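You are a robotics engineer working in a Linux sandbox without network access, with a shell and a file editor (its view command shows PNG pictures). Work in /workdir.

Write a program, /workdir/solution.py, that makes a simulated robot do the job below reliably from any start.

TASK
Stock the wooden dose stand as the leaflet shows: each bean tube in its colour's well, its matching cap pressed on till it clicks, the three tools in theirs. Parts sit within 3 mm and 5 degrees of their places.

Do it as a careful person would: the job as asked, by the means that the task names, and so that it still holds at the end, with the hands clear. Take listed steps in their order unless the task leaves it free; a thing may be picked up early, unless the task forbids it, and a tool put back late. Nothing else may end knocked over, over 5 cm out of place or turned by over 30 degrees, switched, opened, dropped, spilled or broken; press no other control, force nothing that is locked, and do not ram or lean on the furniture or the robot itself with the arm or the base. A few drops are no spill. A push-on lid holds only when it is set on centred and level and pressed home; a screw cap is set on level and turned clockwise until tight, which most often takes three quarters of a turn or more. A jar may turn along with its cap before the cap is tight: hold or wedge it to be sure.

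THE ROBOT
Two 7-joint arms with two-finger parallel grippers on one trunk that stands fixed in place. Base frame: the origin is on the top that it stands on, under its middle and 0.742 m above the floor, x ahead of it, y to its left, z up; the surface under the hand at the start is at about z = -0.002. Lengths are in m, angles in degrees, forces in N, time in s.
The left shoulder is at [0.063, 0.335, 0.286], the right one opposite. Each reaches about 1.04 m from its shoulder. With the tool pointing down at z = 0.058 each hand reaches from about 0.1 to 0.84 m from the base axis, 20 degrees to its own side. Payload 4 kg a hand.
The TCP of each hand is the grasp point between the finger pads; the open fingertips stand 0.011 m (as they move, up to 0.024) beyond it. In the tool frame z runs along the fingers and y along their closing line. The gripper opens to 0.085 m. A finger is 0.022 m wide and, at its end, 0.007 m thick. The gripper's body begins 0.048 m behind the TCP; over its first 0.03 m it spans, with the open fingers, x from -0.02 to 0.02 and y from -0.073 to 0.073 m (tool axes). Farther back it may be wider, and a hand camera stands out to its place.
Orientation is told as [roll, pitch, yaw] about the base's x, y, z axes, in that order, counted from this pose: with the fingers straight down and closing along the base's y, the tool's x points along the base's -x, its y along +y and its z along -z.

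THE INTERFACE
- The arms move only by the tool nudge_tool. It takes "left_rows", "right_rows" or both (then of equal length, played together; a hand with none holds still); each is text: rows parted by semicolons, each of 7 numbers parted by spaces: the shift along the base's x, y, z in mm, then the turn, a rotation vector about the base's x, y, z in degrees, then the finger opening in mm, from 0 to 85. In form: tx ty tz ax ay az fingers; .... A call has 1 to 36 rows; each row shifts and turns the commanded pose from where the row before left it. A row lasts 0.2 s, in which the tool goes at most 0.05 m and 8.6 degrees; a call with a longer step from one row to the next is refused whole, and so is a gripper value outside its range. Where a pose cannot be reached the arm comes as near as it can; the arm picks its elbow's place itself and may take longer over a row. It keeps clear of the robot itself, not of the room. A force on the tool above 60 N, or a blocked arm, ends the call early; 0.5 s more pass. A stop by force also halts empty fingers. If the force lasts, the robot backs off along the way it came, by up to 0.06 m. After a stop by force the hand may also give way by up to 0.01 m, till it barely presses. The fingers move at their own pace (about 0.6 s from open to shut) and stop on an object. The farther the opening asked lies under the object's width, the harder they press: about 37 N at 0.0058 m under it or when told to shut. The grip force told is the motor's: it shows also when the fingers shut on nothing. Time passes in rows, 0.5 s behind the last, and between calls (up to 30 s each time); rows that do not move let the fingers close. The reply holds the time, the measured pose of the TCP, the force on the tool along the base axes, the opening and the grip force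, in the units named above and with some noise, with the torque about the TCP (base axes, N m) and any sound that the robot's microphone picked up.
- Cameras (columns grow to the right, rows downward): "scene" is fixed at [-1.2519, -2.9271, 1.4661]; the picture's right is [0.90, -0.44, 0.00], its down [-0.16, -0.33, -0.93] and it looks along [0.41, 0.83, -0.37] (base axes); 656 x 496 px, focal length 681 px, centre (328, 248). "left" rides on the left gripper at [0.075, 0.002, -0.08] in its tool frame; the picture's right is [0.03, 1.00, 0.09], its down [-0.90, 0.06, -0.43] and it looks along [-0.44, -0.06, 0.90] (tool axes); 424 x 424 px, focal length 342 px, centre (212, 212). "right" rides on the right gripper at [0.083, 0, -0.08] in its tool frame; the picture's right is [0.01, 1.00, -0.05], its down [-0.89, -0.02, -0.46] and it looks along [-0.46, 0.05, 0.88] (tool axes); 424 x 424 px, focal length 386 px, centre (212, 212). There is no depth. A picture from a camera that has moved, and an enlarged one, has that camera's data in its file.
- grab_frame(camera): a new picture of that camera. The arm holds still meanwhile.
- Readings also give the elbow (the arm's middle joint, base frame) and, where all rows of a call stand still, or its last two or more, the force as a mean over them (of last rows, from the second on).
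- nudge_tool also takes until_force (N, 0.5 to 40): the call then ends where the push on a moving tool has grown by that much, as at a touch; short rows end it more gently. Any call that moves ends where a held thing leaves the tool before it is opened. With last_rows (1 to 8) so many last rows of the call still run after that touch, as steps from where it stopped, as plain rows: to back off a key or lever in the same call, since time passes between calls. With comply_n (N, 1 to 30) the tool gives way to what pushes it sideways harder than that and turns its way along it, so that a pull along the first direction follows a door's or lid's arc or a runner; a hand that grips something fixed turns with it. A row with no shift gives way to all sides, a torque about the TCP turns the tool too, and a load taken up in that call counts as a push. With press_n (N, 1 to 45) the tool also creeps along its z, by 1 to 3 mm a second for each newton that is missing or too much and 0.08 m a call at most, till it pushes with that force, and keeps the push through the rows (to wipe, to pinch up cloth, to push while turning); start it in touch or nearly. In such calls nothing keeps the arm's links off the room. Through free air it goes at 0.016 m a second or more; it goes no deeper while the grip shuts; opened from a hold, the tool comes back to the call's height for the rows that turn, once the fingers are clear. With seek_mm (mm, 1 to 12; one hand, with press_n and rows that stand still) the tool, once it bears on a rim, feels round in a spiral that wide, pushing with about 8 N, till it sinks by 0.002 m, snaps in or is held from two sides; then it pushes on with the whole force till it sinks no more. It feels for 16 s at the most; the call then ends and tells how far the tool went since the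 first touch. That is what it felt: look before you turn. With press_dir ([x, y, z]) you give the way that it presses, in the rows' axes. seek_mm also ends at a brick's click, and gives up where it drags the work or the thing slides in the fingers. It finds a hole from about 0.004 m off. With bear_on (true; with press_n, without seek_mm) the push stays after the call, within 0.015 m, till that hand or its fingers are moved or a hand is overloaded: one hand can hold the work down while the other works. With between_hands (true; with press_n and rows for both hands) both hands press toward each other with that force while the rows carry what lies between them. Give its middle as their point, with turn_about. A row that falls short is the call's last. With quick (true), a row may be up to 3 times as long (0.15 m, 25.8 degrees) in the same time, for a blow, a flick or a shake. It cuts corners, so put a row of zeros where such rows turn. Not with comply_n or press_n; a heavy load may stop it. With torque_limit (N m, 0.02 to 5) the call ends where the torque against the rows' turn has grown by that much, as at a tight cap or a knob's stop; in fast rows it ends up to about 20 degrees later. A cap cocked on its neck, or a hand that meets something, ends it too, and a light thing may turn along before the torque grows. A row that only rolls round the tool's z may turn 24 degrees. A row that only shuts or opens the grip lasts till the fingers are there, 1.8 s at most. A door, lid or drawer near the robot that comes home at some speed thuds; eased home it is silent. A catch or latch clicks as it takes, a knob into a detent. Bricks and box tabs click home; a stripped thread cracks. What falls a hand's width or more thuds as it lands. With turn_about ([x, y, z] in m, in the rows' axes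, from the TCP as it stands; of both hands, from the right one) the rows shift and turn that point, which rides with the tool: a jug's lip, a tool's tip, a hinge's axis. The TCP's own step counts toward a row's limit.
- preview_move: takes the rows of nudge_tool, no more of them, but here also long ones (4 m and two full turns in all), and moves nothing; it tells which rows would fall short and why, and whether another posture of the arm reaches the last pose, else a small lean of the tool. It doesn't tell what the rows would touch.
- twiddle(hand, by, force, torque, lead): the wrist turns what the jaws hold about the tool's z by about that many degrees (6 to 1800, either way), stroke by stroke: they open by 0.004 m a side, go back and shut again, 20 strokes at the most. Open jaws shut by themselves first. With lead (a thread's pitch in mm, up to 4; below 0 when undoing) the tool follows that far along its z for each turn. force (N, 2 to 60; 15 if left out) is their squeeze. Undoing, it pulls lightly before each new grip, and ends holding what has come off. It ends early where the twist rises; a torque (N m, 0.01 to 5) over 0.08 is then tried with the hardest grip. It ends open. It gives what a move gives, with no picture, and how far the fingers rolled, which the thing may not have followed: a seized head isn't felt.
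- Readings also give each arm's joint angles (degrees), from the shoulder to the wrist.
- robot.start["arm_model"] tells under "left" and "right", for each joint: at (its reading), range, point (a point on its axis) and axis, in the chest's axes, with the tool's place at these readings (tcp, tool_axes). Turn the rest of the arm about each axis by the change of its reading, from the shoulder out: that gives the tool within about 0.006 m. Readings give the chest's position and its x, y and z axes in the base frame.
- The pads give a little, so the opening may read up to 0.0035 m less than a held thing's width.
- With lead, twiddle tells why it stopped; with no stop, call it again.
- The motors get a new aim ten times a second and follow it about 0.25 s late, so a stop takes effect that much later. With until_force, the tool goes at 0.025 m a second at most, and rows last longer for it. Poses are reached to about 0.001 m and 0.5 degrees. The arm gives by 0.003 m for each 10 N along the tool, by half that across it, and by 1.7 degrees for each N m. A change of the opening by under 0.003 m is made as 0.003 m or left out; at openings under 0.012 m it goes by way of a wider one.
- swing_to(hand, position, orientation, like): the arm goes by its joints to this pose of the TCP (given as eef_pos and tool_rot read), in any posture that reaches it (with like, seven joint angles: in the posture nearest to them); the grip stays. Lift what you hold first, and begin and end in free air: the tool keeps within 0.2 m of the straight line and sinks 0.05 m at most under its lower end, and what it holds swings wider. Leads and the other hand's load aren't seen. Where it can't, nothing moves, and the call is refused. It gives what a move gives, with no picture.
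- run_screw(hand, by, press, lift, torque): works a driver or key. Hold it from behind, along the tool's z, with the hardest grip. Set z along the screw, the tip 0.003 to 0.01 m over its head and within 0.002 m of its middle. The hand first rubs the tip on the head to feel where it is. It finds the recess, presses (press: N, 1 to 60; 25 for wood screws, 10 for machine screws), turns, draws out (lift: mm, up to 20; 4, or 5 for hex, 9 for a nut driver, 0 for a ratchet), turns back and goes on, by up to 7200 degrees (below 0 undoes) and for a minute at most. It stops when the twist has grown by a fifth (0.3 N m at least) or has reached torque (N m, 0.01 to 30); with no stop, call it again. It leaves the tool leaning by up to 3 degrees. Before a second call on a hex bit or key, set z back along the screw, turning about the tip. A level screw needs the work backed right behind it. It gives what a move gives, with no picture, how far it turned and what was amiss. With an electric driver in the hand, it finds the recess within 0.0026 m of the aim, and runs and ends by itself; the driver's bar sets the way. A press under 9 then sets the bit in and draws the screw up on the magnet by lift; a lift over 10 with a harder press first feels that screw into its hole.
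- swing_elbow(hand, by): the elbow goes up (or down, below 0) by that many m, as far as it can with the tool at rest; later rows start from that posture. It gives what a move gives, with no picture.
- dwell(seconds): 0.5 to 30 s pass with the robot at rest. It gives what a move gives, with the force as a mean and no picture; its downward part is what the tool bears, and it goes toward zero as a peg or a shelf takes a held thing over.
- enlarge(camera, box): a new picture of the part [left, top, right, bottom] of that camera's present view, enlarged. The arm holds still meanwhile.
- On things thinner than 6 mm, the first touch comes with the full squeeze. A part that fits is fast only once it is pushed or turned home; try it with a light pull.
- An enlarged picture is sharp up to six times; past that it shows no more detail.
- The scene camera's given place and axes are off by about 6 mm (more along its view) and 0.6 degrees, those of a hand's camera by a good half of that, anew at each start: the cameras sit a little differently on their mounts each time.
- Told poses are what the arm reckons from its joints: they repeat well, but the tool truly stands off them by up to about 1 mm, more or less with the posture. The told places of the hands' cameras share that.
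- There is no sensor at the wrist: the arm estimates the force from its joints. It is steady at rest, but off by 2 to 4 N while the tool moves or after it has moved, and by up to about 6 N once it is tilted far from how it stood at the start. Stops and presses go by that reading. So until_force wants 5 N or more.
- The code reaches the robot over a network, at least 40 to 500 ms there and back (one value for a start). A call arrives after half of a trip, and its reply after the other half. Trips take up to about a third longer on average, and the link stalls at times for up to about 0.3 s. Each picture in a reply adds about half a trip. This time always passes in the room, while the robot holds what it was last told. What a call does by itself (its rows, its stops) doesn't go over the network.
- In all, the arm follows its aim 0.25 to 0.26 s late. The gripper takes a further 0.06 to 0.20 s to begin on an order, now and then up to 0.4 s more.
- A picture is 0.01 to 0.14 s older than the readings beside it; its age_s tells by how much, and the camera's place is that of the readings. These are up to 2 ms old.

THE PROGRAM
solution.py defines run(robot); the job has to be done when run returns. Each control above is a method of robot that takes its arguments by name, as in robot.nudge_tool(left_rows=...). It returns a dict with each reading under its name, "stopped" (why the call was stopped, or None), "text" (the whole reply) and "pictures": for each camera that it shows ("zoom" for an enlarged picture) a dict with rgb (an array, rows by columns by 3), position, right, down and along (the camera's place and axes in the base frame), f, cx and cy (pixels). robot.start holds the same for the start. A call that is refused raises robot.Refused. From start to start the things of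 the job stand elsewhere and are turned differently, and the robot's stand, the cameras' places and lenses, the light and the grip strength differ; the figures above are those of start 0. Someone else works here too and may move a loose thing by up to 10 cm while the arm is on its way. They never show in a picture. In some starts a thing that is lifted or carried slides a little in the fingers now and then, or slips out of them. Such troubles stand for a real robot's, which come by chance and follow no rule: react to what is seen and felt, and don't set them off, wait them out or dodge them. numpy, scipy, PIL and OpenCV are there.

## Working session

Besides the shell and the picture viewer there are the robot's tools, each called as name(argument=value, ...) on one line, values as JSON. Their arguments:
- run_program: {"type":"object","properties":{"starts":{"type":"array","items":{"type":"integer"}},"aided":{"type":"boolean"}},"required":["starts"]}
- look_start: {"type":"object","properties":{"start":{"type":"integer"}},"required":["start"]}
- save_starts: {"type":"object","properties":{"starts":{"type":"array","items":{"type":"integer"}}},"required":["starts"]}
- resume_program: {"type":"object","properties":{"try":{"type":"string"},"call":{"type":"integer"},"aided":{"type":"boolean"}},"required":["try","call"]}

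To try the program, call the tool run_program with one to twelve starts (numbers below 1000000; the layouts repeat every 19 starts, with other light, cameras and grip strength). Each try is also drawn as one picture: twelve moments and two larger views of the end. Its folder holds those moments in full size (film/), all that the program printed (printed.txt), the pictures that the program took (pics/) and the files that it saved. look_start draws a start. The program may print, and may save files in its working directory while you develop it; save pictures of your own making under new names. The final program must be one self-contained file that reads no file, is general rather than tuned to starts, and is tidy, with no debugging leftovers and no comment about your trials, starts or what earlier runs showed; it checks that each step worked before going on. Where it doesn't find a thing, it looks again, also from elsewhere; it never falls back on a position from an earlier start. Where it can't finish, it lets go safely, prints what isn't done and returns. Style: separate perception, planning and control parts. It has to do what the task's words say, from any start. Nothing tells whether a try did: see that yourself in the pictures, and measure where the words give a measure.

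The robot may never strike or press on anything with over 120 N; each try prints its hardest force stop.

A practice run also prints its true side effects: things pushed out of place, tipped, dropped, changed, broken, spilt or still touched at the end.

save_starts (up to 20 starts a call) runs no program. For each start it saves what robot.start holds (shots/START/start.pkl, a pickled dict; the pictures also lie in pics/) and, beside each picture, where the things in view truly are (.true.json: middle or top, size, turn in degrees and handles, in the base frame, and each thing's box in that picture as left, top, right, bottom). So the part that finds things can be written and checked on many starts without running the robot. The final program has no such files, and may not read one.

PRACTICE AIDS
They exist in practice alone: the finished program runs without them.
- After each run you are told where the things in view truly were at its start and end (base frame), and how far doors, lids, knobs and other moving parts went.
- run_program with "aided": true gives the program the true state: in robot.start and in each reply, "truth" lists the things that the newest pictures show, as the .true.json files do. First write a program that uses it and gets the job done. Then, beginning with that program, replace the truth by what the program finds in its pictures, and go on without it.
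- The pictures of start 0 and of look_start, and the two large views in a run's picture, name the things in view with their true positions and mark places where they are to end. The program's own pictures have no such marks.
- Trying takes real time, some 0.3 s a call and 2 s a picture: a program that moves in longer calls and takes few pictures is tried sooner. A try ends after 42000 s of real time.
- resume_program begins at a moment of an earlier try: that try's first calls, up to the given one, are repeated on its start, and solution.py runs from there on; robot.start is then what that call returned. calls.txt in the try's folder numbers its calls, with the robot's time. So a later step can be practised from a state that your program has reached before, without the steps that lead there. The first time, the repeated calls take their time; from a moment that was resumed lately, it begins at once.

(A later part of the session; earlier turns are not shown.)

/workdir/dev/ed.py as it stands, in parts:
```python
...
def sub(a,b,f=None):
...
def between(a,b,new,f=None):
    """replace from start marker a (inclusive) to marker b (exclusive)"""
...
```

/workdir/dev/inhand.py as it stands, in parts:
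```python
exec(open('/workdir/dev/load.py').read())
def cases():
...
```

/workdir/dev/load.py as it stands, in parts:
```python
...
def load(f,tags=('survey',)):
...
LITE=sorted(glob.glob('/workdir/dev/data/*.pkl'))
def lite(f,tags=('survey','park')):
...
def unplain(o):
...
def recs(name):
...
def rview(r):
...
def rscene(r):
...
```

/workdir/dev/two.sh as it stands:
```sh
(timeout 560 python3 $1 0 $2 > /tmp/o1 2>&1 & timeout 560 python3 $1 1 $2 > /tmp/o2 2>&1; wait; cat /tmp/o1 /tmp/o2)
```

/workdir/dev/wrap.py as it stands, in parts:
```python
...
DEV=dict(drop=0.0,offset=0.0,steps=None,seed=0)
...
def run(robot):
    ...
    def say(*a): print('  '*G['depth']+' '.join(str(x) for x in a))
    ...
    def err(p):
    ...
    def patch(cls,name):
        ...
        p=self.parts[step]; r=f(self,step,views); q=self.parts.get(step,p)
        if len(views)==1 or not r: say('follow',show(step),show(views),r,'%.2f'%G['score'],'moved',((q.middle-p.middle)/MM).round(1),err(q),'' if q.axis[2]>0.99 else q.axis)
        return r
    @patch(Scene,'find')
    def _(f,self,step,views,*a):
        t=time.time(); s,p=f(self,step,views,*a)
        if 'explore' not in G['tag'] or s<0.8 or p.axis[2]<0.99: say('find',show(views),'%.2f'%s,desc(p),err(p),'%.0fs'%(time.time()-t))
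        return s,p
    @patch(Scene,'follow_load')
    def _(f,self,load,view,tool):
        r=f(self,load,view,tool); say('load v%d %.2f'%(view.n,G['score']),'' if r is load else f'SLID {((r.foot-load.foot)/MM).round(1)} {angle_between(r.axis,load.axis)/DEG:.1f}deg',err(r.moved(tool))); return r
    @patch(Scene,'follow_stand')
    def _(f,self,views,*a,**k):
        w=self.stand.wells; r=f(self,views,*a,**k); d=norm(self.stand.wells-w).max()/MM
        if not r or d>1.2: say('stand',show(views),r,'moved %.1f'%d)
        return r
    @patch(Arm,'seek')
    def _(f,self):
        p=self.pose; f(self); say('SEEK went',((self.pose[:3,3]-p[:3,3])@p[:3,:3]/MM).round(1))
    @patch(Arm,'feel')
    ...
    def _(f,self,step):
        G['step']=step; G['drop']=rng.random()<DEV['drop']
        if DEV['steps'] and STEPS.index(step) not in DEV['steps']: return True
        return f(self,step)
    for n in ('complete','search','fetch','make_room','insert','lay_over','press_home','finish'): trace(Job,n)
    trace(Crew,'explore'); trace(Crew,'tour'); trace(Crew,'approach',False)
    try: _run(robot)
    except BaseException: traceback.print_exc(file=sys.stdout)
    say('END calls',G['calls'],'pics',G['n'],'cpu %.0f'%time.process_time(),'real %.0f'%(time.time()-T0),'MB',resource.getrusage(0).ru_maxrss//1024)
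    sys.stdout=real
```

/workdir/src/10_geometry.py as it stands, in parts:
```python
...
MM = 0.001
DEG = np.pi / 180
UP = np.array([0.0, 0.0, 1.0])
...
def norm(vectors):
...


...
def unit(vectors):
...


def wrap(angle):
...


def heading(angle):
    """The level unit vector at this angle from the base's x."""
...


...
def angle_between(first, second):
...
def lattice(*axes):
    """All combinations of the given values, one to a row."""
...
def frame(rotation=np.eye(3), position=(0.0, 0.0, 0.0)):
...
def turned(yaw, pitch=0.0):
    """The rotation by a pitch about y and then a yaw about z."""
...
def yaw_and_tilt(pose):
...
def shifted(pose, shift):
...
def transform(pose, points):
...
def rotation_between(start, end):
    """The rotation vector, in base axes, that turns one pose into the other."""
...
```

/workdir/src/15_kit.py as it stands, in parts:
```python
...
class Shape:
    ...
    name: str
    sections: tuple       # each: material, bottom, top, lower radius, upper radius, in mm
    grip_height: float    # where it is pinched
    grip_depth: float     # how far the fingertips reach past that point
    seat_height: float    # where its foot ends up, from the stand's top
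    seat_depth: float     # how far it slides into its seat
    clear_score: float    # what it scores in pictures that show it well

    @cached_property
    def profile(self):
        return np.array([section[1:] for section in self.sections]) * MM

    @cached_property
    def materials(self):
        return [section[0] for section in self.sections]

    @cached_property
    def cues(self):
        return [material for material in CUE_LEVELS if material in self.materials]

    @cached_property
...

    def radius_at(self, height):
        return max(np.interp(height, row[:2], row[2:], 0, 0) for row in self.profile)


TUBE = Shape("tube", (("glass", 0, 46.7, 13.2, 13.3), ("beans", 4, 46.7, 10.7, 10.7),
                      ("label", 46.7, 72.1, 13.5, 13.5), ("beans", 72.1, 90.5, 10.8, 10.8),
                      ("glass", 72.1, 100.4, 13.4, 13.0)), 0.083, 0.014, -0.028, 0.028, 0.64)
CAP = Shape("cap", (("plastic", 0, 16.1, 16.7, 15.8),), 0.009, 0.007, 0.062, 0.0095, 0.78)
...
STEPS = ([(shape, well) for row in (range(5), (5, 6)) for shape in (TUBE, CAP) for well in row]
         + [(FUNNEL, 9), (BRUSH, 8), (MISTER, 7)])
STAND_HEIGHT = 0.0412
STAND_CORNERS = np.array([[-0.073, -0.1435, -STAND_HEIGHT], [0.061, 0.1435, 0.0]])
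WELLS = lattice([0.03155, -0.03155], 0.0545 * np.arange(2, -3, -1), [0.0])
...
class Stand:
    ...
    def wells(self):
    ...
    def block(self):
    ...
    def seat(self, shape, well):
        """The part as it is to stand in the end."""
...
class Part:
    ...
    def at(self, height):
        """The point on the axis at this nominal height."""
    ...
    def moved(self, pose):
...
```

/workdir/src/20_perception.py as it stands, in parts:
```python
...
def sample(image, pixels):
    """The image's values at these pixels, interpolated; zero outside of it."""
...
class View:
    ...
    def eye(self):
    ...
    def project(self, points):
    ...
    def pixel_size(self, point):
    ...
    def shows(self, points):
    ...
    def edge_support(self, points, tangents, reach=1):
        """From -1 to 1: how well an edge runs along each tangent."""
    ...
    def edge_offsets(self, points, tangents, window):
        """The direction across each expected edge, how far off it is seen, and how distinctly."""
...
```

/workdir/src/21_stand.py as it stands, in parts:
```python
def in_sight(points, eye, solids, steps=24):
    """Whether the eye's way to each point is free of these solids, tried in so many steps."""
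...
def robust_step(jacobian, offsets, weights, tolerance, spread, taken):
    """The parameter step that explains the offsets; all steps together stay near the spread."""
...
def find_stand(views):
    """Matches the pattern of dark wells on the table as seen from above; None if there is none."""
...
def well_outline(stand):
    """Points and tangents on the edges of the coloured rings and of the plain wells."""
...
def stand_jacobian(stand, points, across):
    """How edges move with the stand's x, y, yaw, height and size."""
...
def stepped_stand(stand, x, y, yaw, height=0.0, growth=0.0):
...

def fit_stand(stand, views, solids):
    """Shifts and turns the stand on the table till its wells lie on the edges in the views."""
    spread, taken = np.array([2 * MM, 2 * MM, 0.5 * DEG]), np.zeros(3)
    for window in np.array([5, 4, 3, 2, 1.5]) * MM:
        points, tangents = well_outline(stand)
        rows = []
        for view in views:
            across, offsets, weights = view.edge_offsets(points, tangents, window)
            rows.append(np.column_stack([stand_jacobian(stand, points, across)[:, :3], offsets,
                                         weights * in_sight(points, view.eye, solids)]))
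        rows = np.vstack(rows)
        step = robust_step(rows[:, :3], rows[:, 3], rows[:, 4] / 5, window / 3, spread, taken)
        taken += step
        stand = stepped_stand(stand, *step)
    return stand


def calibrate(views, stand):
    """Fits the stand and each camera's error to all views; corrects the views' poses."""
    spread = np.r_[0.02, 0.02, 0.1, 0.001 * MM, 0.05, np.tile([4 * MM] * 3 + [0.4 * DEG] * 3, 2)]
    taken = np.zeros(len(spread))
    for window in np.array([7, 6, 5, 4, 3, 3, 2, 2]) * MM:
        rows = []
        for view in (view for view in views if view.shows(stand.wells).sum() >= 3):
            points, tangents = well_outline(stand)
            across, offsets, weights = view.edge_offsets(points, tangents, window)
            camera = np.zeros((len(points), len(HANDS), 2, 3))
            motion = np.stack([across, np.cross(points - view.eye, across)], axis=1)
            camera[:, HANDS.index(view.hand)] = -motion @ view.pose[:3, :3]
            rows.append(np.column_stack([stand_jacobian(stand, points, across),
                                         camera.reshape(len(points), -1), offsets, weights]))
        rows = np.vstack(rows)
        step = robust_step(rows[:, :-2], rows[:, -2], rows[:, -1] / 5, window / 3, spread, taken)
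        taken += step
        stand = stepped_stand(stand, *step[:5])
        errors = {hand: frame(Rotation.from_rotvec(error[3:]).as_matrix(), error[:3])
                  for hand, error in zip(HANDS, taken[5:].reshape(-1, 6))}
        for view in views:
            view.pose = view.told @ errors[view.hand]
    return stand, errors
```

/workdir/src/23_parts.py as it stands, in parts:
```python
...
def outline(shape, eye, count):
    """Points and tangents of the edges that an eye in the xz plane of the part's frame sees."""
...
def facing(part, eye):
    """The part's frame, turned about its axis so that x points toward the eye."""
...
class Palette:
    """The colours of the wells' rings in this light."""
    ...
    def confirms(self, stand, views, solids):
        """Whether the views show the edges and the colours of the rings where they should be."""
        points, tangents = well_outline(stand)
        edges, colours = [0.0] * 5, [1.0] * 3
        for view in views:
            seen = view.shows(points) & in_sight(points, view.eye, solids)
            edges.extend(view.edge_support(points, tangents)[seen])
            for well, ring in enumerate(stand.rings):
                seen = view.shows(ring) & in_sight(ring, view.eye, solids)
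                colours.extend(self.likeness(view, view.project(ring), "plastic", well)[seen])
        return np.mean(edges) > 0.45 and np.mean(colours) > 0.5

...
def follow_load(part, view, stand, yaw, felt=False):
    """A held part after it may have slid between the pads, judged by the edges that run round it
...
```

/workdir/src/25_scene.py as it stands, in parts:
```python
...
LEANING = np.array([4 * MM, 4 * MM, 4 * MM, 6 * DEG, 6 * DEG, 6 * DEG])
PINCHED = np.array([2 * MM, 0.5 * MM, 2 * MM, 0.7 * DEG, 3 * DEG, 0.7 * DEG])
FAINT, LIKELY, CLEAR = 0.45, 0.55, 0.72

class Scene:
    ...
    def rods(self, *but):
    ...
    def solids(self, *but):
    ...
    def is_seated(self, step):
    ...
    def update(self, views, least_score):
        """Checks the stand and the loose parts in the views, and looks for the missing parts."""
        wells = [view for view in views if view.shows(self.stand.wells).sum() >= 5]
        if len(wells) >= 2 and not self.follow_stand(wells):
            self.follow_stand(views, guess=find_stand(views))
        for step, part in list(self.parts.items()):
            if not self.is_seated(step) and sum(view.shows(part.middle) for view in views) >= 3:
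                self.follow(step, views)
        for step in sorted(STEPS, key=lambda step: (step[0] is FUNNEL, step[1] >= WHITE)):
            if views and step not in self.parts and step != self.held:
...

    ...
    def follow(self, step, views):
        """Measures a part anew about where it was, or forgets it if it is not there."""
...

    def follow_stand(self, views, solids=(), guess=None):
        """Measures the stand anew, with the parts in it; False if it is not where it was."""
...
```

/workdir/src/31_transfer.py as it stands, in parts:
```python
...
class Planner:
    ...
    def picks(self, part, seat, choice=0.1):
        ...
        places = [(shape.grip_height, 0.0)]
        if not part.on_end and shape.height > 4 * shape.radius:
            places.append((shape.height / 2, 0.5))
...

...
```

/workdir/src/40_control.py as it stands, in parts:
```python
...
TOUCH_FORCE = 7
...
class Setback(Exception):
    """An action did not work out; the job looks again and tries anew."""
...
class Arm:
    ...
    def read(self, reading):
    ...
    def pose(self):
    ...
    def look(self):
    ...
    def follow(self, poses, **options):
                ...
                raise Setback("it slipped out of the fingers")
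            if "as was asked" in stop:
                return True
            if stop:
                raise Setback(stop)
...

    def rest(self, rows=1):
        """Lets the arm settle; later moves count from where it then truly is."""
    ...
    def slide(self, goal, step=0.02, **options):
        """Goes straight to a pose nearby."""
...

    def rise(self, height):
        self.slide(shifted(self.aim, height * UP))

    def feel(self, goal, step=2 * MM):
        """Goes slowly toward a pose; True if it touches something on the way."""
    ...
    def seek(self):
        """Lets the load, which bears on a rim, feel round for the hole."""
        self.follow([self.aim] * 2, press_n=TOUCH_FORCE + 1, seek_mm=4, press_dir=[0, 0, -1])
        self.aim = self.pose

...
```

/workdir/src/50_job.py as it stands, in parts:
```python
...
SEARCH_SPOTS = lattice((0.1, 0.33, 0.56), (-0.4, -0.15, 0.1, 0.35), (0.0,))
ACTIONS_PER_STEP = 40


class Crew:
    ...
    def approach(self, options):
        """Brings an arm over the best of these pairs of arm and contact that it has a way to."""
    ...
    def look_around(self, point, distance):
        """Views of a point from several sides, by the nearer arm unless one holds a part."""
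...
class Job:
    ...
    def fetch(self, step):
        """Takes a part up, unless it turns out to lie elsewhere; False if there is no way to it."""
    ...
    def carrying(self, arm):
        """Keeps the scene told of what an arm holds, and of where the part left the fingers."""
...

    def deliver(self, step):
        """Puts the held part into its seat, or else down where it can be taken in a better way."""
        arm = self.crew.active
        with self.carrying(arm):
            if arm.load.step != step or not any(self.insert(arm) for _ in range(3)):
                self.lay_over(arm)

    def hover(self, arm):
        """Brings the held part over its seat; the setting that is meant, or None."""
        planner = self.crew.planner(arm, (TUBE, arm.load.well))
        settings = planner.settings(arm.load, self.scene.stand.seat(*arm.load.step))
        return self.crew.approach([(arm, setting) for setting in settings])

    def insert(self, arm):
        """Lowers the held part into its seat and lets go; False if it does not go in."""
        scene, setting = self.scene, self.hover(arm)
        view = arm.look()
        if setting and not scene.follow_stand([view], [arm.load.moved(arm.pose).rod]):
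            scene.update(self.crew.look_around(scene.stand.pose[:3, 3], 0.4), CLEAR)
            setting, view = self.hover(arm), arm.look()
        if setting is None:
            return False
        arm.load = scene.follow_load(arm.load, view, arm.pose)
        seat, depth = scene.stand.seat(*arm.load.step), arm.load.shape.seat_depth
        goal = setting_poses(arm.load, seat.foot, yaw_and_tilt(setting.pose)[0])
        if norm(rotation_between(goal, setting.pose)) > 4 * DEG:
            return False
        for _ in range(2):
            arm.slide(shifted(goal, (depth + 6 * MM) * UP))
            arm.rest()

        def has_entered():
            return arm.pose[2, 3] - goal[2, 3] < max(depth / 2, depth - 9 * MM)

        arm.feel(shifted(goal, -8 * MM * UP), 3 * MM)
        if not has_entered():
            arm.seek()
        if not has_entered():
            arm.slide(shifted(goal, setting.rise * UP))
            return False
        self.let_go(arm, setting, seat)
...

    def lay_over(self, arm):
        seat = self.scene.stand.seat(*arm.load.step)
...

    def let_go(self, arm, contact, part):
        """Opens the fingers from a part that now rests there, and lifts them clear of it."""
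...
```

View /workdir/dev/s.png

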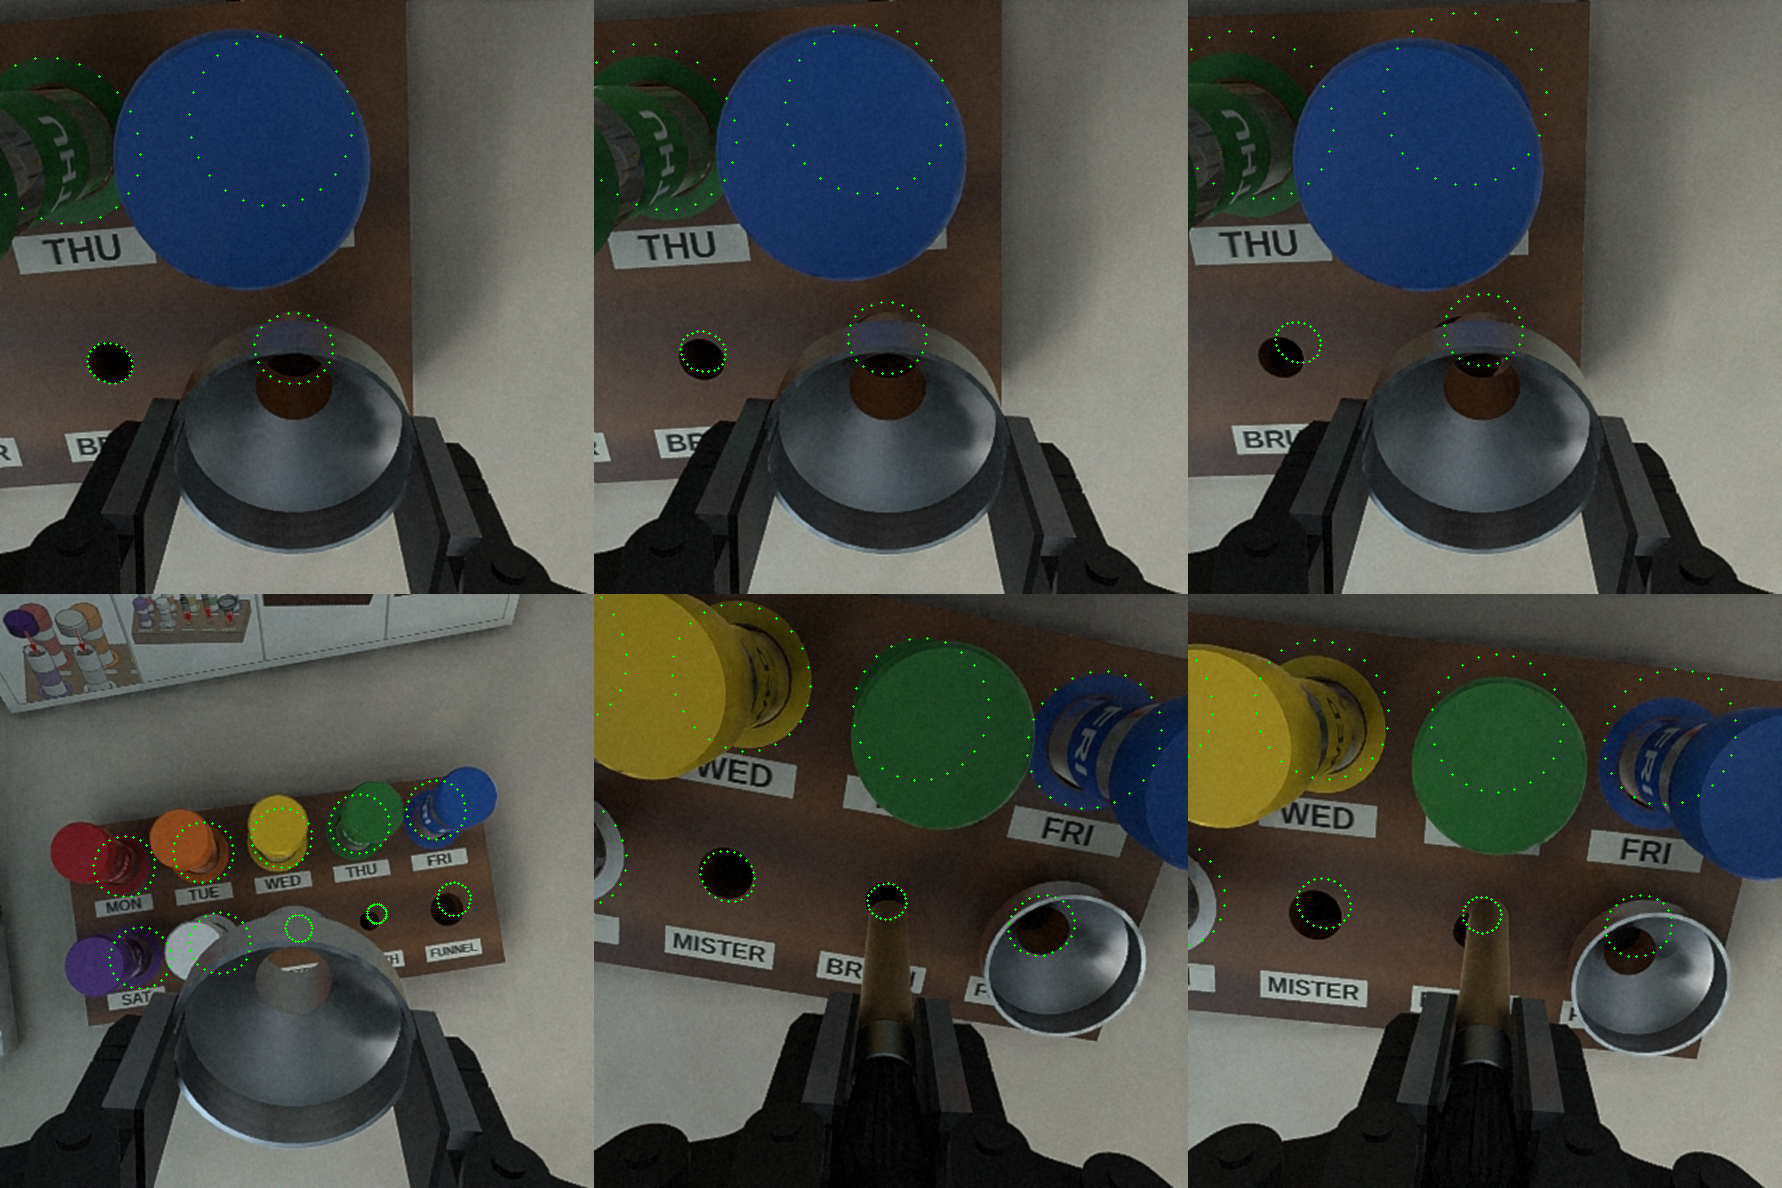

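```bash
cd /workdir && cat > /tmp/a.py <<'E'
exec(open('/workdir/dev/load.py').read())
for f in LITE:
    d,V=lite(f); s=d['stand']; (x0,y0,_),(x1,y1,_)=STAND_CORNERS; out=[]
    for a,b,n in (((x0,y0),(x0,y1),(1,0,0)),((x1,y0),(x1,y1),(1,0,0)),((x0,y0),(x1,y0),(0,1,0)),((x0,y1),(x1,y1),(0,1,0))):
        P=transform(s.pose,np.linspace((*a,0),(*b,0),40)*s.scale); T=np.tile(unit(P[1]-P[0]),(40,1)); N=s.pose[:3,:3]@n; o=[]
        for v in V:
            if v.eye[2]>0.4: continue
            ac,of,w=v.edge_offsets(P,T,2.5*MM); o+=list((of/(ac@N))[w>0.6])
        out.append(np.median(o)/MM)
    print(f[-10:],'%.3f'%s.scale,np.round(out,2))
E
python3 /tmp/a.py
```

```text
/009_0.pkl 1.001 [-0.51 -1.02  0.32 -0.15]
009_11.pkl 1.036 [-0.64 -0.98  0.25 -0.53]
009_12.pkl 0.974 [-0.27 -0.88  0.84 -0.26]
009_14.pkl 1.020 [-0.53 -0.91  0.   -0.53]
009_16.pkl 1.028 [-0.26 -0.68  0.65  0.55]
/009_4.pkl 0.983 [-0.5  -0.84  0.27 -0.81]
/009_5.pkl 1.024 [-0.51 -0.98  0.28  0.  ]
/009_6.pkl 0.977 [-0.38 -0.96  0.13 -0.89]
/013_0.pkl 1.000 [-0.44 -1.02  0.18 -0.15]
014_20.pkl 0.975 [-0.75 -0.86  0.15 -0.72]
014_21.pkl 1.035 [-0.5  -0.89  0.   -0.27]
014_28.pkl 0.989 [-0.13 -0.67  0.7  -1.11]
014_32.pkl 0.996 [-0.26 -0.83  0.32 -0.41]
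014_33.pkl 1.021 [-0.5  -0.83  0.68 -0.4 ]
014_34.pkl 0.991 [-0.3  -0.75  0.3  -0.15]
```

```bash
cd /workdir && cat > /tmp/e.py <<'E'
exec(open('/workdir/dev/ed.py').read())
sub("np.array([[-0.073, -0.1435, -STAND_HEIGHT], [0.061, 0.1435, 0.0]])","np.array([[-0.07345, -0.14315, -STAND_HEIGHT], [0.0601, 0.14315, 0.0]])")
between("def fit_stand(stand","def calibrate(",'''def stand_outline(stand, view, solids):
    """The edges of the wells and of the stand's top that a view shows past the solids."""
    points, tangents = (list(column) for column in well_outline(stand))
    corners = stand.block.points()[[1, 5, 7, 3]]
    for start, end in zip(corners, np.roll(corners, -1, axis=0)):
        if np.cross(end - start, view.eye - start)[2] > 0:
            points.extend(np.linspace(start, end, int(norm(end - start) / (4 * MM))))
            tangents += [unit(end - start)] * (len(points) - len(tangents))
    points, tangents = np.array(points), np.array(tangents)
    seen = view.shows(points) & in_sight(points, view.eye, solids)
    return points[seen], tangents[seen]


def match_stand(stand, views, solids, span):
    """The place within this span at which the views bear out the stand's edges best."""
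    step = 3 * max(view.pixel_size(stand.pose[:3, 3]) for view in views)
    offsets = step * np.arange(-int(span / step), int(span / step) + 1)
    shifts, yaws = lattice(offsets, offsets, [0.0]), offsets / STAND_CORNERS[1, 1]
    support = -4 * np.hypot.outer(offsets, norm(shifts)) / span
    for view in views:
        points, tangents = stand_outline(stand, view, solids)
        for row, turn in zip(support, turned(yaws)):
            places = stand.pose[:3, 3] + (points - stand.pose[:3, 3]) @ turn.T + shifts[:, None]
            row += view.edge_support(places, tangents @ turn.T, 1.5).sum(axis=1)
    turn, shift = np.unravel_index(support.argmax(), support.shape)
    return stepped_stand(stand, *shifts[shift, :2], yaws[turn])


def fit_stand(stand, views, solids):
    """Shifts and turns the stand a little, till its edges lie on those in the views."""
    spread, taken = np.array([2 * MM, 2 * MM, DEG]), np.zeros(3)
    for window in np.array([3, 2, 1.5, 1]) * MM:
        rows = [np.zeros((0, 5))]
        for view in views:
            points, tangents = stand_outline(stand, view, solids)
            if len(points):
                across, offsets, weights = view.edge_offsets(points, tangents, window)
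                jacobian = stand_jacobian(stand, points, across)[:, :3]
                rows.append(np.column_stack([jacobian, offsets, weights]))
        rows = np.vstack(rows)
        step = robust_step(rows[:, :3], rows[:, 3], rows[:, 4] / 2, window / 3, spread, taken)
        taken += step
        stand = stepped_stand(stand, *step)
    return stand


''')
sub('''        points, tangents = well_outline(stand)
        edges, colours = [0.0] * 5, [1.0] * 3
        for view in views:
            seen = view.shows(points) & in_sight(points, view.eye, solids)
            edges.extend(view.edge_support(points, tangents)[seen])
''','''        edges, colours = [0.0] * 5, [1.0] * 3
        for view in views:
            edges.extend(view.edge_support(*stand_outline(stand, view, solids)))
''')
between("    def follow_stand(self",None,'''    def follow_stand(self, views, span, solids=()):
        """Measures the stand anew, with the parts in it; False if it is not within the span."""
        seated = [step for step in self.parts if self.is_seated(step)]

        def hiding(stand):
            return [*solids, *self.rods(*seated), *(stand.seat(*step).rod for step in seated)]

        stand = match_stand(self.stand, views, hiding(self.stand), span)
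        stand = fit_stand(stand, views, hiding(stand))
        if not self.palette.confirms(stand, views, hiding(stand)):
            return False
        for step in seated:
            self.parts[step] = self.parts[step].moved(stand.pose @ np.linalg.inv(self.stand.pose))
        self.stand = stand
        return True


''')
sub('''        if len(wells) >= 2 and not self.follow_stand(wells):
            self.follow_stand(views, guess=find_stand(views))
''','''        if len(wells) >= 2 and not self.follow_stand(wells, NUDGED):
            self.follow_stand(wells[:4], MOVED)
''')
sub("PINCHED = np.array([2 * MM, 0.5 * MM, 2 * MM, 0.7 * DEG, 3 * DEG, 0.7 * DEG])\n","NUDGED, MOVED = 0.012, 0.11\n")
E
python3 /tmp/e.py; cat > dev/stand_t.py <<'E'
exec(open('/workdir/dev/load.py').read())
oc=Palette.confirms; G={}
def conf(self,stand,views,solids):
    G['e']=np.mean([0]*5+[x for v in views for x in v.edge_support(*stand_outline(stand,v,solids))]); return oc(self,stand,views,solids)
Palette.confirms=conf
rng=np.random.default_rng(0)
for name in [('016*start33',),('016*start20','016*start21')][int(sys.argv[1])]:
    R=recs(name)[:150]; E=[]; t0=time.time()
    for r in R:
        if not r['tag'].endswith('insert'): continue
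        v=rview(r); st=unplain(r['step']); sol=[unplain(r['load']).moved(r['pose']).rod] if r['load'] else []; res=[]
        for k in range(3):
            S=rscene(r); w0=S.stand.wells[st[1]]
            if k:
                seated=[s for s in S.parts if S.is_seated(s)]; m=(0.006,0.03)[k-1]
                S.stand=stepped_stand(base,*(m*heading(rng.uniform(0,7)))[:2],rng.uniform(-2,2)*DEG)
                for s in seated: S.parts[s]=S.stand.seat(*s)
            ok=S.follow_stand([v],NUDGED,sol); res.append((ok,G['e'],S.stand.wells[st[1]]))
            if not k: base=S.stand
        a,b=norm(res[0][2]-w0)/MM,norm(res[1][2]-res[0][2])/MM; E.append((res[0][1],a,b,res[2][1]))
        if not res[0][0] or not res[1][0] or res[2][0] or a>1.5 or b>0.4: print(name,r['n'],st[0].name,st[1],bool(r['load']),[(o,round(e,2)) for o,e,_ in res],'%.1f %.1f'%(a,b))
    print(name,len(E),np.percentile(E,[0,10,50,90,100],axis=0).T.round(2),time.time()-t0)
E
sh dev/two.sh dev/stand_t.py
```

```text
016*start33 95 funnel 9 True [(True, np.float64(0.8)), (True, np.float64(0.8)), (False, np.float64(0.18))] 3.5 0.0
016*start33 98 funnel 9 True [(True, np.float64(0.81)), (True, np.float64(0.8)), (False, np.float64(0.23))] 8.9 0.2
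016*start33 99 funnel 9 True [(True, np.float64(0.74)), (True, np.float64(0.74)), (False, np.float64(0.13))] 8.9 0.0
016*start33 100 funnel 9 True [(True, np.float64(0.84)), (True, np.float64(0.84)), (False, np.float64(0.21))] 8.7 0.0
016*start33 101 funnel 9 True [(True, np.float64(0.69)), (True, np.float64(0.69)), (False, np.float64(0.13))] 9.7 0.0
016*start33 102 funnel 9 True [(True, np.float64(0.66)), (True, np.float64(0.66)), (False, np.float64(0.16))] 9.4 0.0
016*start33 103 funnel 9 True [(True, np.float64(0.87)), (True, np.float64(0.87)), (False, np.float64(0.13))] 8.9 0.0
016*start33 104 funnel 9 True [(True, np.float64(0.87)), (True, np.float64(0.87)), (False, np.float64(0.15))] 8.9 0.0
016*start33 105 funnel 9 True [(True, np.float64(0.74)), (True, np.float64(0.74)), (False, np.float64(0.16))] 8.9 0.0
016*start33 106 funnel 9 True [(True, np.float64(0.84)), (True, np.float64(0.84)), (False, np.float64(0.18))] 8.8 0.0
016*start33 107 funnel 9 True [(True, np.float64(0.7)), (True, np.float64(0.7)), (False, np.float64(0.1))] 9.4 0.0
016*start33 108 funnel 9 True [(True, np.float64(0.66)), (True, np.float64(0.66)), (False, np.float64(0.09))] 9.2 0.1
016*start33 109 funnel 9 True [(True, np.float64(0.87)), (True, np.float64(0.87)), (False, np.float64(0.13))] 9.1 0.0
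016*start33 110 funnel 9 True [(True, np.float64(0.86)), (True, np.float64(0.86)), (False, np.float64(0.09))] 9.1 0.1
016*start33 111 funnel 9 True [(True, np.float64(0.74)), (True, np.float64(0.74)), (False, np.float64(0.13))] 8.8 0.0
016*start33 112 funnel 9 True [(True, np.float64(0.82)), (True, np.float64(0.82)), (False, np.float64(0.14))] 8.8 0.0
016*start33 113 funnel 9 True [(True, np.float64(0.69)), (True, np.float64(0.69)), (False, np.float64(0.16))] 9.4 0.0
016*start33 114 funnel 9 True [(True, np.float64(0.67)), (True, np.float64(0.67)), (False, np.float64(0.31))] 9.4 0.0
016*start33 115 funnel 9 True [(True, np.float64(0.87)), (True, np.float64(0.86)), (False, np.float64(0.09))] 8.8 0.0
016*start33 122 funnel 9 True [(True, np.float64(0.73)), (True, np.float64(0.75)), (False, np.float64(0.14))] 8.6 0.3
016*start33 123 funnel 9 True [(True, np.float64(0.78)), (True, np.float64(0.78)), (False, np.float64(0.17))] 8.7 0.0
016*start33 124 funnel 9 True [(True, np.float64(0.84)), (True, np.float64(0.84)), (False, np.float64(0.09))] 9.1 0.0
016*start33 125 funnel 9 True [(True, np.float64(0.73)), (True, np.float64(0.73)), (False, np.float64(0.07))] 9.5 0.0
016*start33 126 funnel 9 True [(True, np.float64(0.69)), (True, np.float64(0.69)), (False, np.float64(0.18))] 9.0 0.0
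016*start33 127 funnel 9 True [(True, np.float64(0.82)), (True, np.float64(0.82)), (False, np.float64(0.2))] 9.2 0.0
016*start33 128 funnel 9 True [(True, np.float64(0.82)), (True, np.float64(0.82)), (False, np.float64(0.17))] 9.0 0.0
016*start33 129 funnel 9 True [(True, np.float64(0.77)), (True, np.float64(0.77)), (False, np.float64(0.19))] 8.8 0.0
016*start33 130 funnel 9 True [(True, np.float64(0.84)), (True, np.float64(0.84)), (False, np.float64(0.11))] 8.8 0.0
016*start33 131 funnel 9 True [(True, np.float64(0.75)), (True, np.float64(0.75)), (False, np.float64(0.07))] 9.3 0.0
016*start33 132 funnel 9 True [(True, np.float64(0.69)), (True, np.float64(0.69)), (False, np.float64(0.24))] 9.2 0.0
016*start33 133 funnel 9 True [(True, np.float64(0.83)), (True, np.float64(0.83)), (False, np.float64(0.14))] 4.5 0.0
016*start33 134 funnel 9 True [(True, np.float64(0.81)), (True, np.float64(0.81)), (False, np.float64(0.15))] 6.6 0.0
016*start33 135 funnel 9 True [(True, np.float64(0.85)), (True, np.float64(0.84)), (False, np.float64(0.11))] 1.8 0.0
016*start33 140 brush 8 True [(True, np.float64(0.83)), (True, np.float64(0.83)), (False, np.float64(0.09))] 7.1 0.0
016*start33 141 brush 8 False [(True, np.float64(0.86)), (True, np.float64(0.86)), (False, np.float64(0.15))] 1.5 0.0
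016*start33 75 [[0.66 0.71 0.83 0.87 0.91]
 [0.06 0.15 0.74 9.24 9.67]
 [0.   0.   0.01 0.04 0.34]
 [0.05 0.08 0.14 0.24 0.34]] 31.104687929153442
016*start20 42 [[0.72 0.82 0.86 0.89 0.9 ]
 [0.02 0.1  0.25 0.55 0.75]
 [0.   0.   0.01 0.02 0.03]
 [0.08 0.12 0.15 0.28 0.35]] 15.895424604415894
016*start21 59 cap 2 True [(False, np.float64(0.0)), (False, np.float64(0.0)), (False, np.float64(0.0))] 0.0 5.9
016*start21 60 cap 2 True [(False, np.float64(0.0)), (False, np.float64(0.0)), (False, np.float64(0.0))] 0.0 6.4
016*start21 61 cap 2 True [(False, np.float64(0.0)), (False, np.float64(0.0)), (False, np.float64(0.0))] 0.0 5.8
016*start21 132 mister 7 True [(False, np.float64(0.0)), (False, np.float64(0.0)), (False, np.float64(0.14))] 0.0 6.0
016*start21 133 mister 7 True [(False, np.float64(0.0)), (False, np.float64(0.0)), (False, np.float64(0.0))] 0.0 5.6
016*start21 134 mister 7 True [(False, np.float64(0.0)), (False, np.float64(0.0)), (False, np.float64(0.22))] 0.0 6.2
016*start21 141 mister 7 True [(False, np.float64(0.0)), (False, np.float64(0.0)), (False, np.float64(0.0))] 0.0 5.7
016*start21 142 mister 7 True [(False, np.float64(0.0)), (False, np.float64(0.0)), (False, np.float64(0.0))] 0.0 6.1
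016*start21 143 mister 7 True [(False, np.float64(0.0)), (False, np.float64(0.0)), (False, np.float64(0.0))] 0.0 6.0
016*start21 44 [[0.   0.   0.87 0.93 0.93]
 [0.   0.   0.22 0.53 0.92]
 [0.   0.   0.01 5.96 6.41]
 [0.   0.   0.17 0.27 0.34]] 17.2734158039093
```

```bash
cd /workdir && cat > /tmp/e.py <<'E'
exec(open('/workdir/dev/ed.py').read())
between("SLC = [",None,'''def follow_load(part, view, stand, yaw, felt):
    """A held part after it may have slid between the pads, judged by the edges that run round it
    and are not those of the stand behind it. Its height may have been felt."""
    pose, axes = facing(part, view.eye), turned(yaw)
    points, tangents = outline(part.shape, (view.eye - part.foot) @ pose[:3, :3] / part.scale, 200)
    rims = tangents[:, 2] == 0
    weights = 1.0 + (points[rims, 2] == 0)
    points = (transform(pose, points[rims] * part.scale) - part.grip) @ axes
    tangents = tangents[rims] @ pose[:3, :3].T
    if part.shape.is_slender:
        weights *= (tangents @ axes[:, 1]) ** 2
    free = np.ones_like(view.open)
    for well in view.project(well_outline(stand)[0]).reshape(len(WELLS), -1, 2):
        cv2.polylines(free, [np.round(well).astype(np.int32)], True, 0.3, 7)
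    span = np.arange(-7.5, 7.6, 0.75) * MM
    shifts = lattice(span, [0.0], [0.0] if felt else span)
    best = (-np.inf, part)
    for angle in np.arange(-9, 9.1, 0.75) * DEG:
        turn = turned(0, angle)
        places = part.grip + (points @ turn.T + shifts[:, None]) @ axes.T
        support = view.edge_support(places, tangents) * sample(free, view.project(places))
        slip = np.hypot(norm(shifts) / 0.025, angle / (30 * DEG))
        scores = support @ weights / weights.sum() - slip ** 2 - np.minimum(slip, 0.08)
        if scores.max() > best[0]:
            turn = axes @ turn @ axes.T
            motion = frame(turn, part.grip - turn @ part.grip + axes @ shifts[scores.argmax()])
            best = (scores.max(), part.moved(motion))
    return best[1]


''')
sub('''    def radius_at(self, height):''','''    @cached_property
    def is_slender(self):
        return self.height > 4 * self.radius

    def radius_at(self, height):''')
sub("if not part.on_end and shape.height > 4 * shape.radius:","if not part.on_end and shape.is_slender:")
sub("np.mean(edges) > 0.45","np.mean(edges) > 0.48")
sub("NUDGED, MOVED = 0.012, 0.11","NUDGED, MOVED = 0.014, 0.11")
between('''    def deliver(self, step):''','''    def lay_over(self''','''    def deliver(self, step):
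        """Puts the held part into its seat, or else down where it can be taken in a better way."""
        arm = self.crew.active
        with self.carrying(arm):
            if arm.load.step != step or not self.insert(arm):
                self.lay_over(arm)

    def hover(self, arm):
        """Brings the held part over its seat; the setting that is meant, or None."""
        planner = self.crew.planner(arm, (TUBE, arm.load.well))
        settings = planner.settings(arm.load, self.scene.stand.seat(*arm.load.step))
        return self.crew.approach([(arm, setting) for setting in settings])

    def sight(self, arm, on_rim):
        """Measures the stand and the held part in one picture; the part may rest on its seat's rim."""
        scene, view = self.scene, arm.look()
        part = arm.load.moved(arm.pose)
        found = scene.follow_stand([view], NUDGED, [part.rod])
        if on_rim:
            rim = scene.stand.seat(*part.step).at(part.shape.seat_depth)
            part = replace(part, foot=np.r_[part.foot[:2], rim[2]])
        part = follow_load(part, view, scene.stand, yaw_and_tilt(arm.pose)[0], on_rim)
        arm.load = part.moved(np.linalg.inv(arm.pose))
        if not (found or scene.locate_stand(self.crew.look_around(scene.stand.pose[:3, 3], 0.4))):
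            raise Setback("the stand is not where it was")

    def insert(self, arm):
        """Lowers the held part into its seat and lets go; False if it does not go in. Where it
        lands on the rim it is lifted and aimed anew; feeling round may drag the loose stand along,
        so that comes last."""
        scene, step, depth = self.scene, arm.load.step, arm.load.shape.seat_depth
        if self.hover(arm) is None:
            return False
        on_rim = False
        for attempt in range(LANDINGS):
            self.sight(arm, on_rim)
            setting = self.hover(arm)
            if setting is None:
                return False
            entered = setting.pose[2, 3] + 0.4 * depth
            arm.line_up(shifted(setting.pose, (depth + 3 * MM) * UP))
            on_rim = arm.feel(shifted(setting.pose, -8 * MM * UP))
            if on_rim and arm.pose[2, 3] > entered and attempt >= LANDINGS / 2:
                arm.seek()
            if on_rim and arm.pose[2, 3] <= entered:
                self.let_go(arm, setting, scene.stand.seat(*step))
                self.check_seated(arm, step)
                return True
        return False

    def check_seated(self, arm, step):
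        view = arm.look()
        self.scene.follow_stand([view], NUDGED)
        if not (self.scene.follow(step, [view]) and self.scene.is_seated(step)):
            raise Setback("it is not seen in its seat")

''')
sub("ACTIONS_PER_STEP = 40\n","ACTIONS_PER_STEP = 40\nLANDINGS = 8\n")
sub('''        wells = [view for view in views if view.shows(self.stand.wells).sum() >= 5]
        if len(wells) >= 2 and not self.follow_stand(wells, NUDGED):
            self.follow_stand(wells[:4], MOVED)
''','''        self.locate_stand(views)
''')
sub('''    def follow_stand(self, views''','''    def locate_stand(self, views):
        """Looks for the stand near its last place and then farther off; False if it is not seen."""
        views = [view for view in views if view.shows(self.stand.wells).sum() >= 5][-4:]
        return len(views) >= 2 and any(self.follow_stand(views, span) for span in (NUDGED, MOVED))

    def follow_stand(self, views''')
sub('''            if "as was asked" in stop:
                return True
''','''            if stop and ("as was asked" in stop or "seek_mm" in options):
                return True
''')
sub('''    def rise(self, height):''','''    def line_up(self, goal):
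        """Goes to a pose nearby as exactly as the arm can."""
        for _ in range(4):
            self.slide(goal)
            self.rest()
            if norm(self.pose[:2, 3] - goal[:2, 3]) < 0.2 * MM:
                break

    def rise(self, height):''')
sub("press_n=TOUCH_FORCE + 1, seek_mm=4","press_n=TOUCH_FORCE + 1, seek_mm=3")
between("    @patch(Scene,'follow_load')","    @patch(Scene,'follow_stand')",'''    @patch(Job,'sight')
    def _(f,self,arm,on_rim):
        load=arm.load; f(self,arm,on_rim); r=arm.load; q=r.moved(arm.pose); A=turned(yaw_and_tilt(arm.pose)[0]); d=(q.foot-load.moved(arm.pose).foot)@A/MM
        say('sight v%d'%(G['n']-1),'' if norm(d)<0.1 else f'{"SLID" if norm(d)>1.4 else "adj"} {d.round(1)} {angle_between(r.axis,load.axis)/DEG:.1f}deg',err(q),'foot-seat',((q.foot-self.scene.stand.seat(*r.step).foot)@A/MM).round(1))
    @patch(Arm,'line_up')
    def _(f,self,goal):
        n=G['calls']; f(self,goal)
        if self.load: say('lineup',(G['calls']-n)//2,'foot',((self.load.moved(self.pose).foot-self.load.moved(goal).foot)@turned(yaw_and_tilt(goal)[0])/MM).round(1),(rotation_between(goal,self.pose)/DEG).round(1))
''',f='/workdir/dev/wrap.py')
sub("if DEV['steps'] and STEPS.index(step) not in DEV['steps']: return True\n        return f(self,step)","""if DEV['steps'] and STEPS.index(step) not in DEV['steps']: return True
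        for k in range(DEV.get('repeat',0)*(step[0] is not CAP)):
            if f(self,step):
                try:
                    while not self.crew.active.load and self.fetch(step): pass
                    if k%2==0: self.deliver(None)
                except Setback as e: say('dev',e)
                G['drop']=rng.random()<DEV['drop']
        return f(self,step)""",f='/workdir/dev/wrap.py')
E
python3 /tmp/e.py; python3 dev/sm.py '016*21' 60 mister7 | cut -c1-5000
```

```text
## 016_start21 Not done: mister | END calls 2624 pics 462 cpu 195 real 2650 MB 479
complete mister7 / fetch mister7 / approach -> right [-144. -0.] m1.29 o0.036 / follow mister7 v111-111 True 1.28 moved [-1. 0.1 -0.] e [0.6 -0.1 0.4] tilt 0 / insert / approach -> right [-228. -0.] m0.96 o0.026 / load v113 1.16 SLID [4. -0.1 3.6] 4.4deg e [-0.3 -0.7 3.7] tilt 1 / insert / approach -> right [-222. -5.] m1.07 o0.026 / load v114 1.18 SLID [5.1 0.2 1.7] 5.2deg e [-0.8 0.8 6.] tilt 4 / insert / approach -> right [-66. -10.] m0.75 o0.026 / load v115 1.24 SLID [-11.5 0.5 1.8] 6.6deg e [-2.3 5.8 6.9] tilt 9 / lay_over / approach -> right [-180. -3.] m2.60 o0.026 / feel False off [0.3 0.7 1.6] / find v116-119 1.21 mister7@[0.494 -0.34 0.034] ax[-0. -0. 1.] e [-0. -0.2 0.9] tilt 0 0s / fetch mister7 / approach -> right [-30. -0.] m1.25 o0.036 / follow mister7 v120-120 True 1.21 moved [-0.4 0.1 -0.] e [0.4 -0.4 0.9] tilt 0 / insert / TEXT ['heard: thud', 'stopped in row 8 (right hand): the held thing left the tool; the commanded pose is now the measured one'] F [0.5, -1.4, 0.4] / mister: it slipped out of the fingers / search mister7 / find v122-125 1.17 mister7@[0.419 -0.225 0.002] ax[-0.21 -0.98 -0.] e [-0.2 0.1 0.9] tilt 90 3s / find v126-129 1.20 mister7@[0.419 -0.225 0.002] ax[-0.21 -0.98 0.] e [-0.3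 0.4 1.5] tilt 90 1s / fetch mister7 / approach -> right [-102. -0.] m0.27 o0.036 / follow mister7 v130-130 True 1.38 moved [-0.2 0.6 0.1] e [-0. -0.2 1.4] tilt 90 [-0.208 -0.978 0.002] / insert / lay_over / approach -> right [-162. 0.] m1.59 o0.026 / feel True off [-0. 0.1 7.1] / find v135-138 1.28 mister7@[0.489 -0.338 0.002] ax[-0.95 -0.3 0.] e [-0.1 0.2 1.5] tilt 90 1s / fetch mister7 / approach -> right [-162. -0.] m0.29 o0.036 / follow mister7 v139-139 True 1.50 moved [0.1 0.4 -0.] e [-0.2 -0.2 1.5] tilt 90 [-0.954 -0.301 0.] / insert / lay_over / approach -> right [-180. 0.] m1.60 o0.026 / feel True off [0.9 0.3 7.5] / find v144-147 1.29 mister7@[0.491 -0.343 0.002] ax[-1. -0.01 -0.] e [0.5 -0.4 1.4] tilt 90 1s / fetch mister7 / approach -> right [-180. -0.] m0.30 o0.036 / follow mister7 v148-148 True 1.48 moved [0.4 -0.2 -0.] e [0.1 -0.2 1.4] tilt 90 [-1. -0.007 -0.] / insert / lay_over / approach -> right [-180. 0.] m1.60 o0.026 / feel True off [0.2 -0.2 7.3] / find v153-156 1.26 mister7@[0.491 -0.342 0.002] ax[-1. 0. -0.] e [0.4 0. 1.2] tilt 90 1s / fetch mister7 / approach -> right [-180. -0.] m0.30 o0.036 / follow mister7 v157-157 True 1.48 moved [0.1 0.4 -0.1] e [0.3 -0.4 1.2] tilt 90 [-1. 0.002 -0.001] / insert / lay_over / approach -> right [-180. -0.] m1.60 o0.026 / feel True off [0.4 -0.7 7.7] / find v162-165 1.26 mister7@[0.491 -0.343 0.002] ax[-1. -0. 0.] e [0.2 0.2 1.4] tilt 90 1s / fetch mister7 / approach -> right [-180. -0.] m0.30 o0.036
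complete mister7 / insert / lay_over / approach -> right [-180. -0.] m1.60 o0.026 / feel True off [0.5 -0.3 7.5] / find v283-286 1.26 mister7@[0.491 -0.34 0.002] ax[-1. -0. -0.] e [0.5 0.4 0.] tilt 90 1s / fetch mister7 / approach -> right [-180. -0.] m0.30 o0.036 / follow mister7 v287-287 True 1.49 moved [0.6 0.2 -0.1] e [-0.2 0.2 0.1] tilt 90 [-1. -0.001 -0.002] / insert / lay_over / approach -> right [-180. -0.] m1.60 o0.026 / feel True off [0.4 -0.4 7.8] / find v292-295 1.24 mister7@[0.491 -0.341 0.002] ax[-1. -0.01 -0.] e [0.4 0.6 0.3] tilt 90 1s / fetch mister7 / approach -> right [-180. -0.] m0.30 o0.036 / follow mister7 v296-296 True 1.49 moved [0.3 0.4 -0.1] e [0.1 0.2 0.4] tilt 90 [-1. -0.005 -0.001] / insert / lay_over / approach -> right [-180. -0.] m1.60 o0.026 / feel True off [0.3 -0.5 7.2] / find v301-304 1.25 mister7@[0.49 -0.341 0.002] ax[-1. 0. -0.] e [0.5 0.6 0.2] tilt 90 1s / fetch mister7 / approach -> right [-180. -0.] m0.30 o0.036 / follow mister7 v305-305 True 1.49 moved [0.3 0.5 -0.1] e [0.2 0.1 0.3] tilt 90 [-1. 0.001 -0.001] / insert / lay_over / approach -> right [-180. 0.] m1.60 o0.026 / feel True off [1. 0.3 7.4] / find v310-313 1.28 mister7@[0.491 -0.34 0.001] ax[-1. 0.01 -0.] e [-0.2 0.2 0.5] tilt 90 1s / fetch mister7 / approach -> right [-180. -0.] m0.30 o0.036 / follow mister7 v314-314 True 1.50 moved [0.2 0.2 -0.] e [-0.4 0. 0.6] tilt 90 [-1. 0.009 -0.001] / insert / lay_over / approach -> right [-180. 0.] m1.60 o0.026 / feel True off [1. -0.1 7.1] / find v319-322 1.29 mister7@[0.491 -0.34 0.002] ax[-1. -0. 0.] e [-0.1 0.1 0.3] tilt 90 1s / fetch mister7 / approach -> right [-180. -0.] m0.30 o0.036 / follow mister7 v323-323 True 1.48 moved [0.6 0.5 -0.1] e [-0.6 -0.4 0.4] tilt 90 [-1. -0.004 -0.] / insert / lay_over / approach -> right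 [-180. -0.] m1.60 o0.026 / feel True off [-0. 0.1 7.4] / find v328-331 1.24 mister7@[0.49 -0.34 0.002] ax[-1. 0.01 -0.] e [0.4 0.3 0.2] tilt 90 1s / fetch mister7 / approach -> right [-180. -0.] m0.30 o0.036 / follow mister7 v332-332 True 1.47 moved [0.8 0.3 -0.1] e [-0.4 -0.1 0.3] tilt 90 [-1. 0.007 -0.001] / insert / lay_over / approach -> right [-180. -0.] m1.60 o0.026 / feel True off [0.4 0.4 7.3] / find v337-340 1.26 mister7@[0.49 -0.34 0.002] ax[-1. -0. -0.] e [-0.3 0.8 0.2] tilt 90 1s / fetch mister7 / approach -> right [-180. -0.] m0.30 o0.036 / follow mister7 v341-341 True 1.49 moved [0.3 0.3 -0.1] e [-0.6 0.5 0.3] tilt 90 [-1. -0.002 -0.001] / insert / lay_over / approach -> right [-180. 0.] m1.60 o0.026
  cap0:search,not close  cap2:SLID,lay_over  tube5:SLID  tube6:search,not where  brush8:SLID  mister7:SLID3,slipped2,search3,lay_over17  mister7:slipped,search,lay_over20
```

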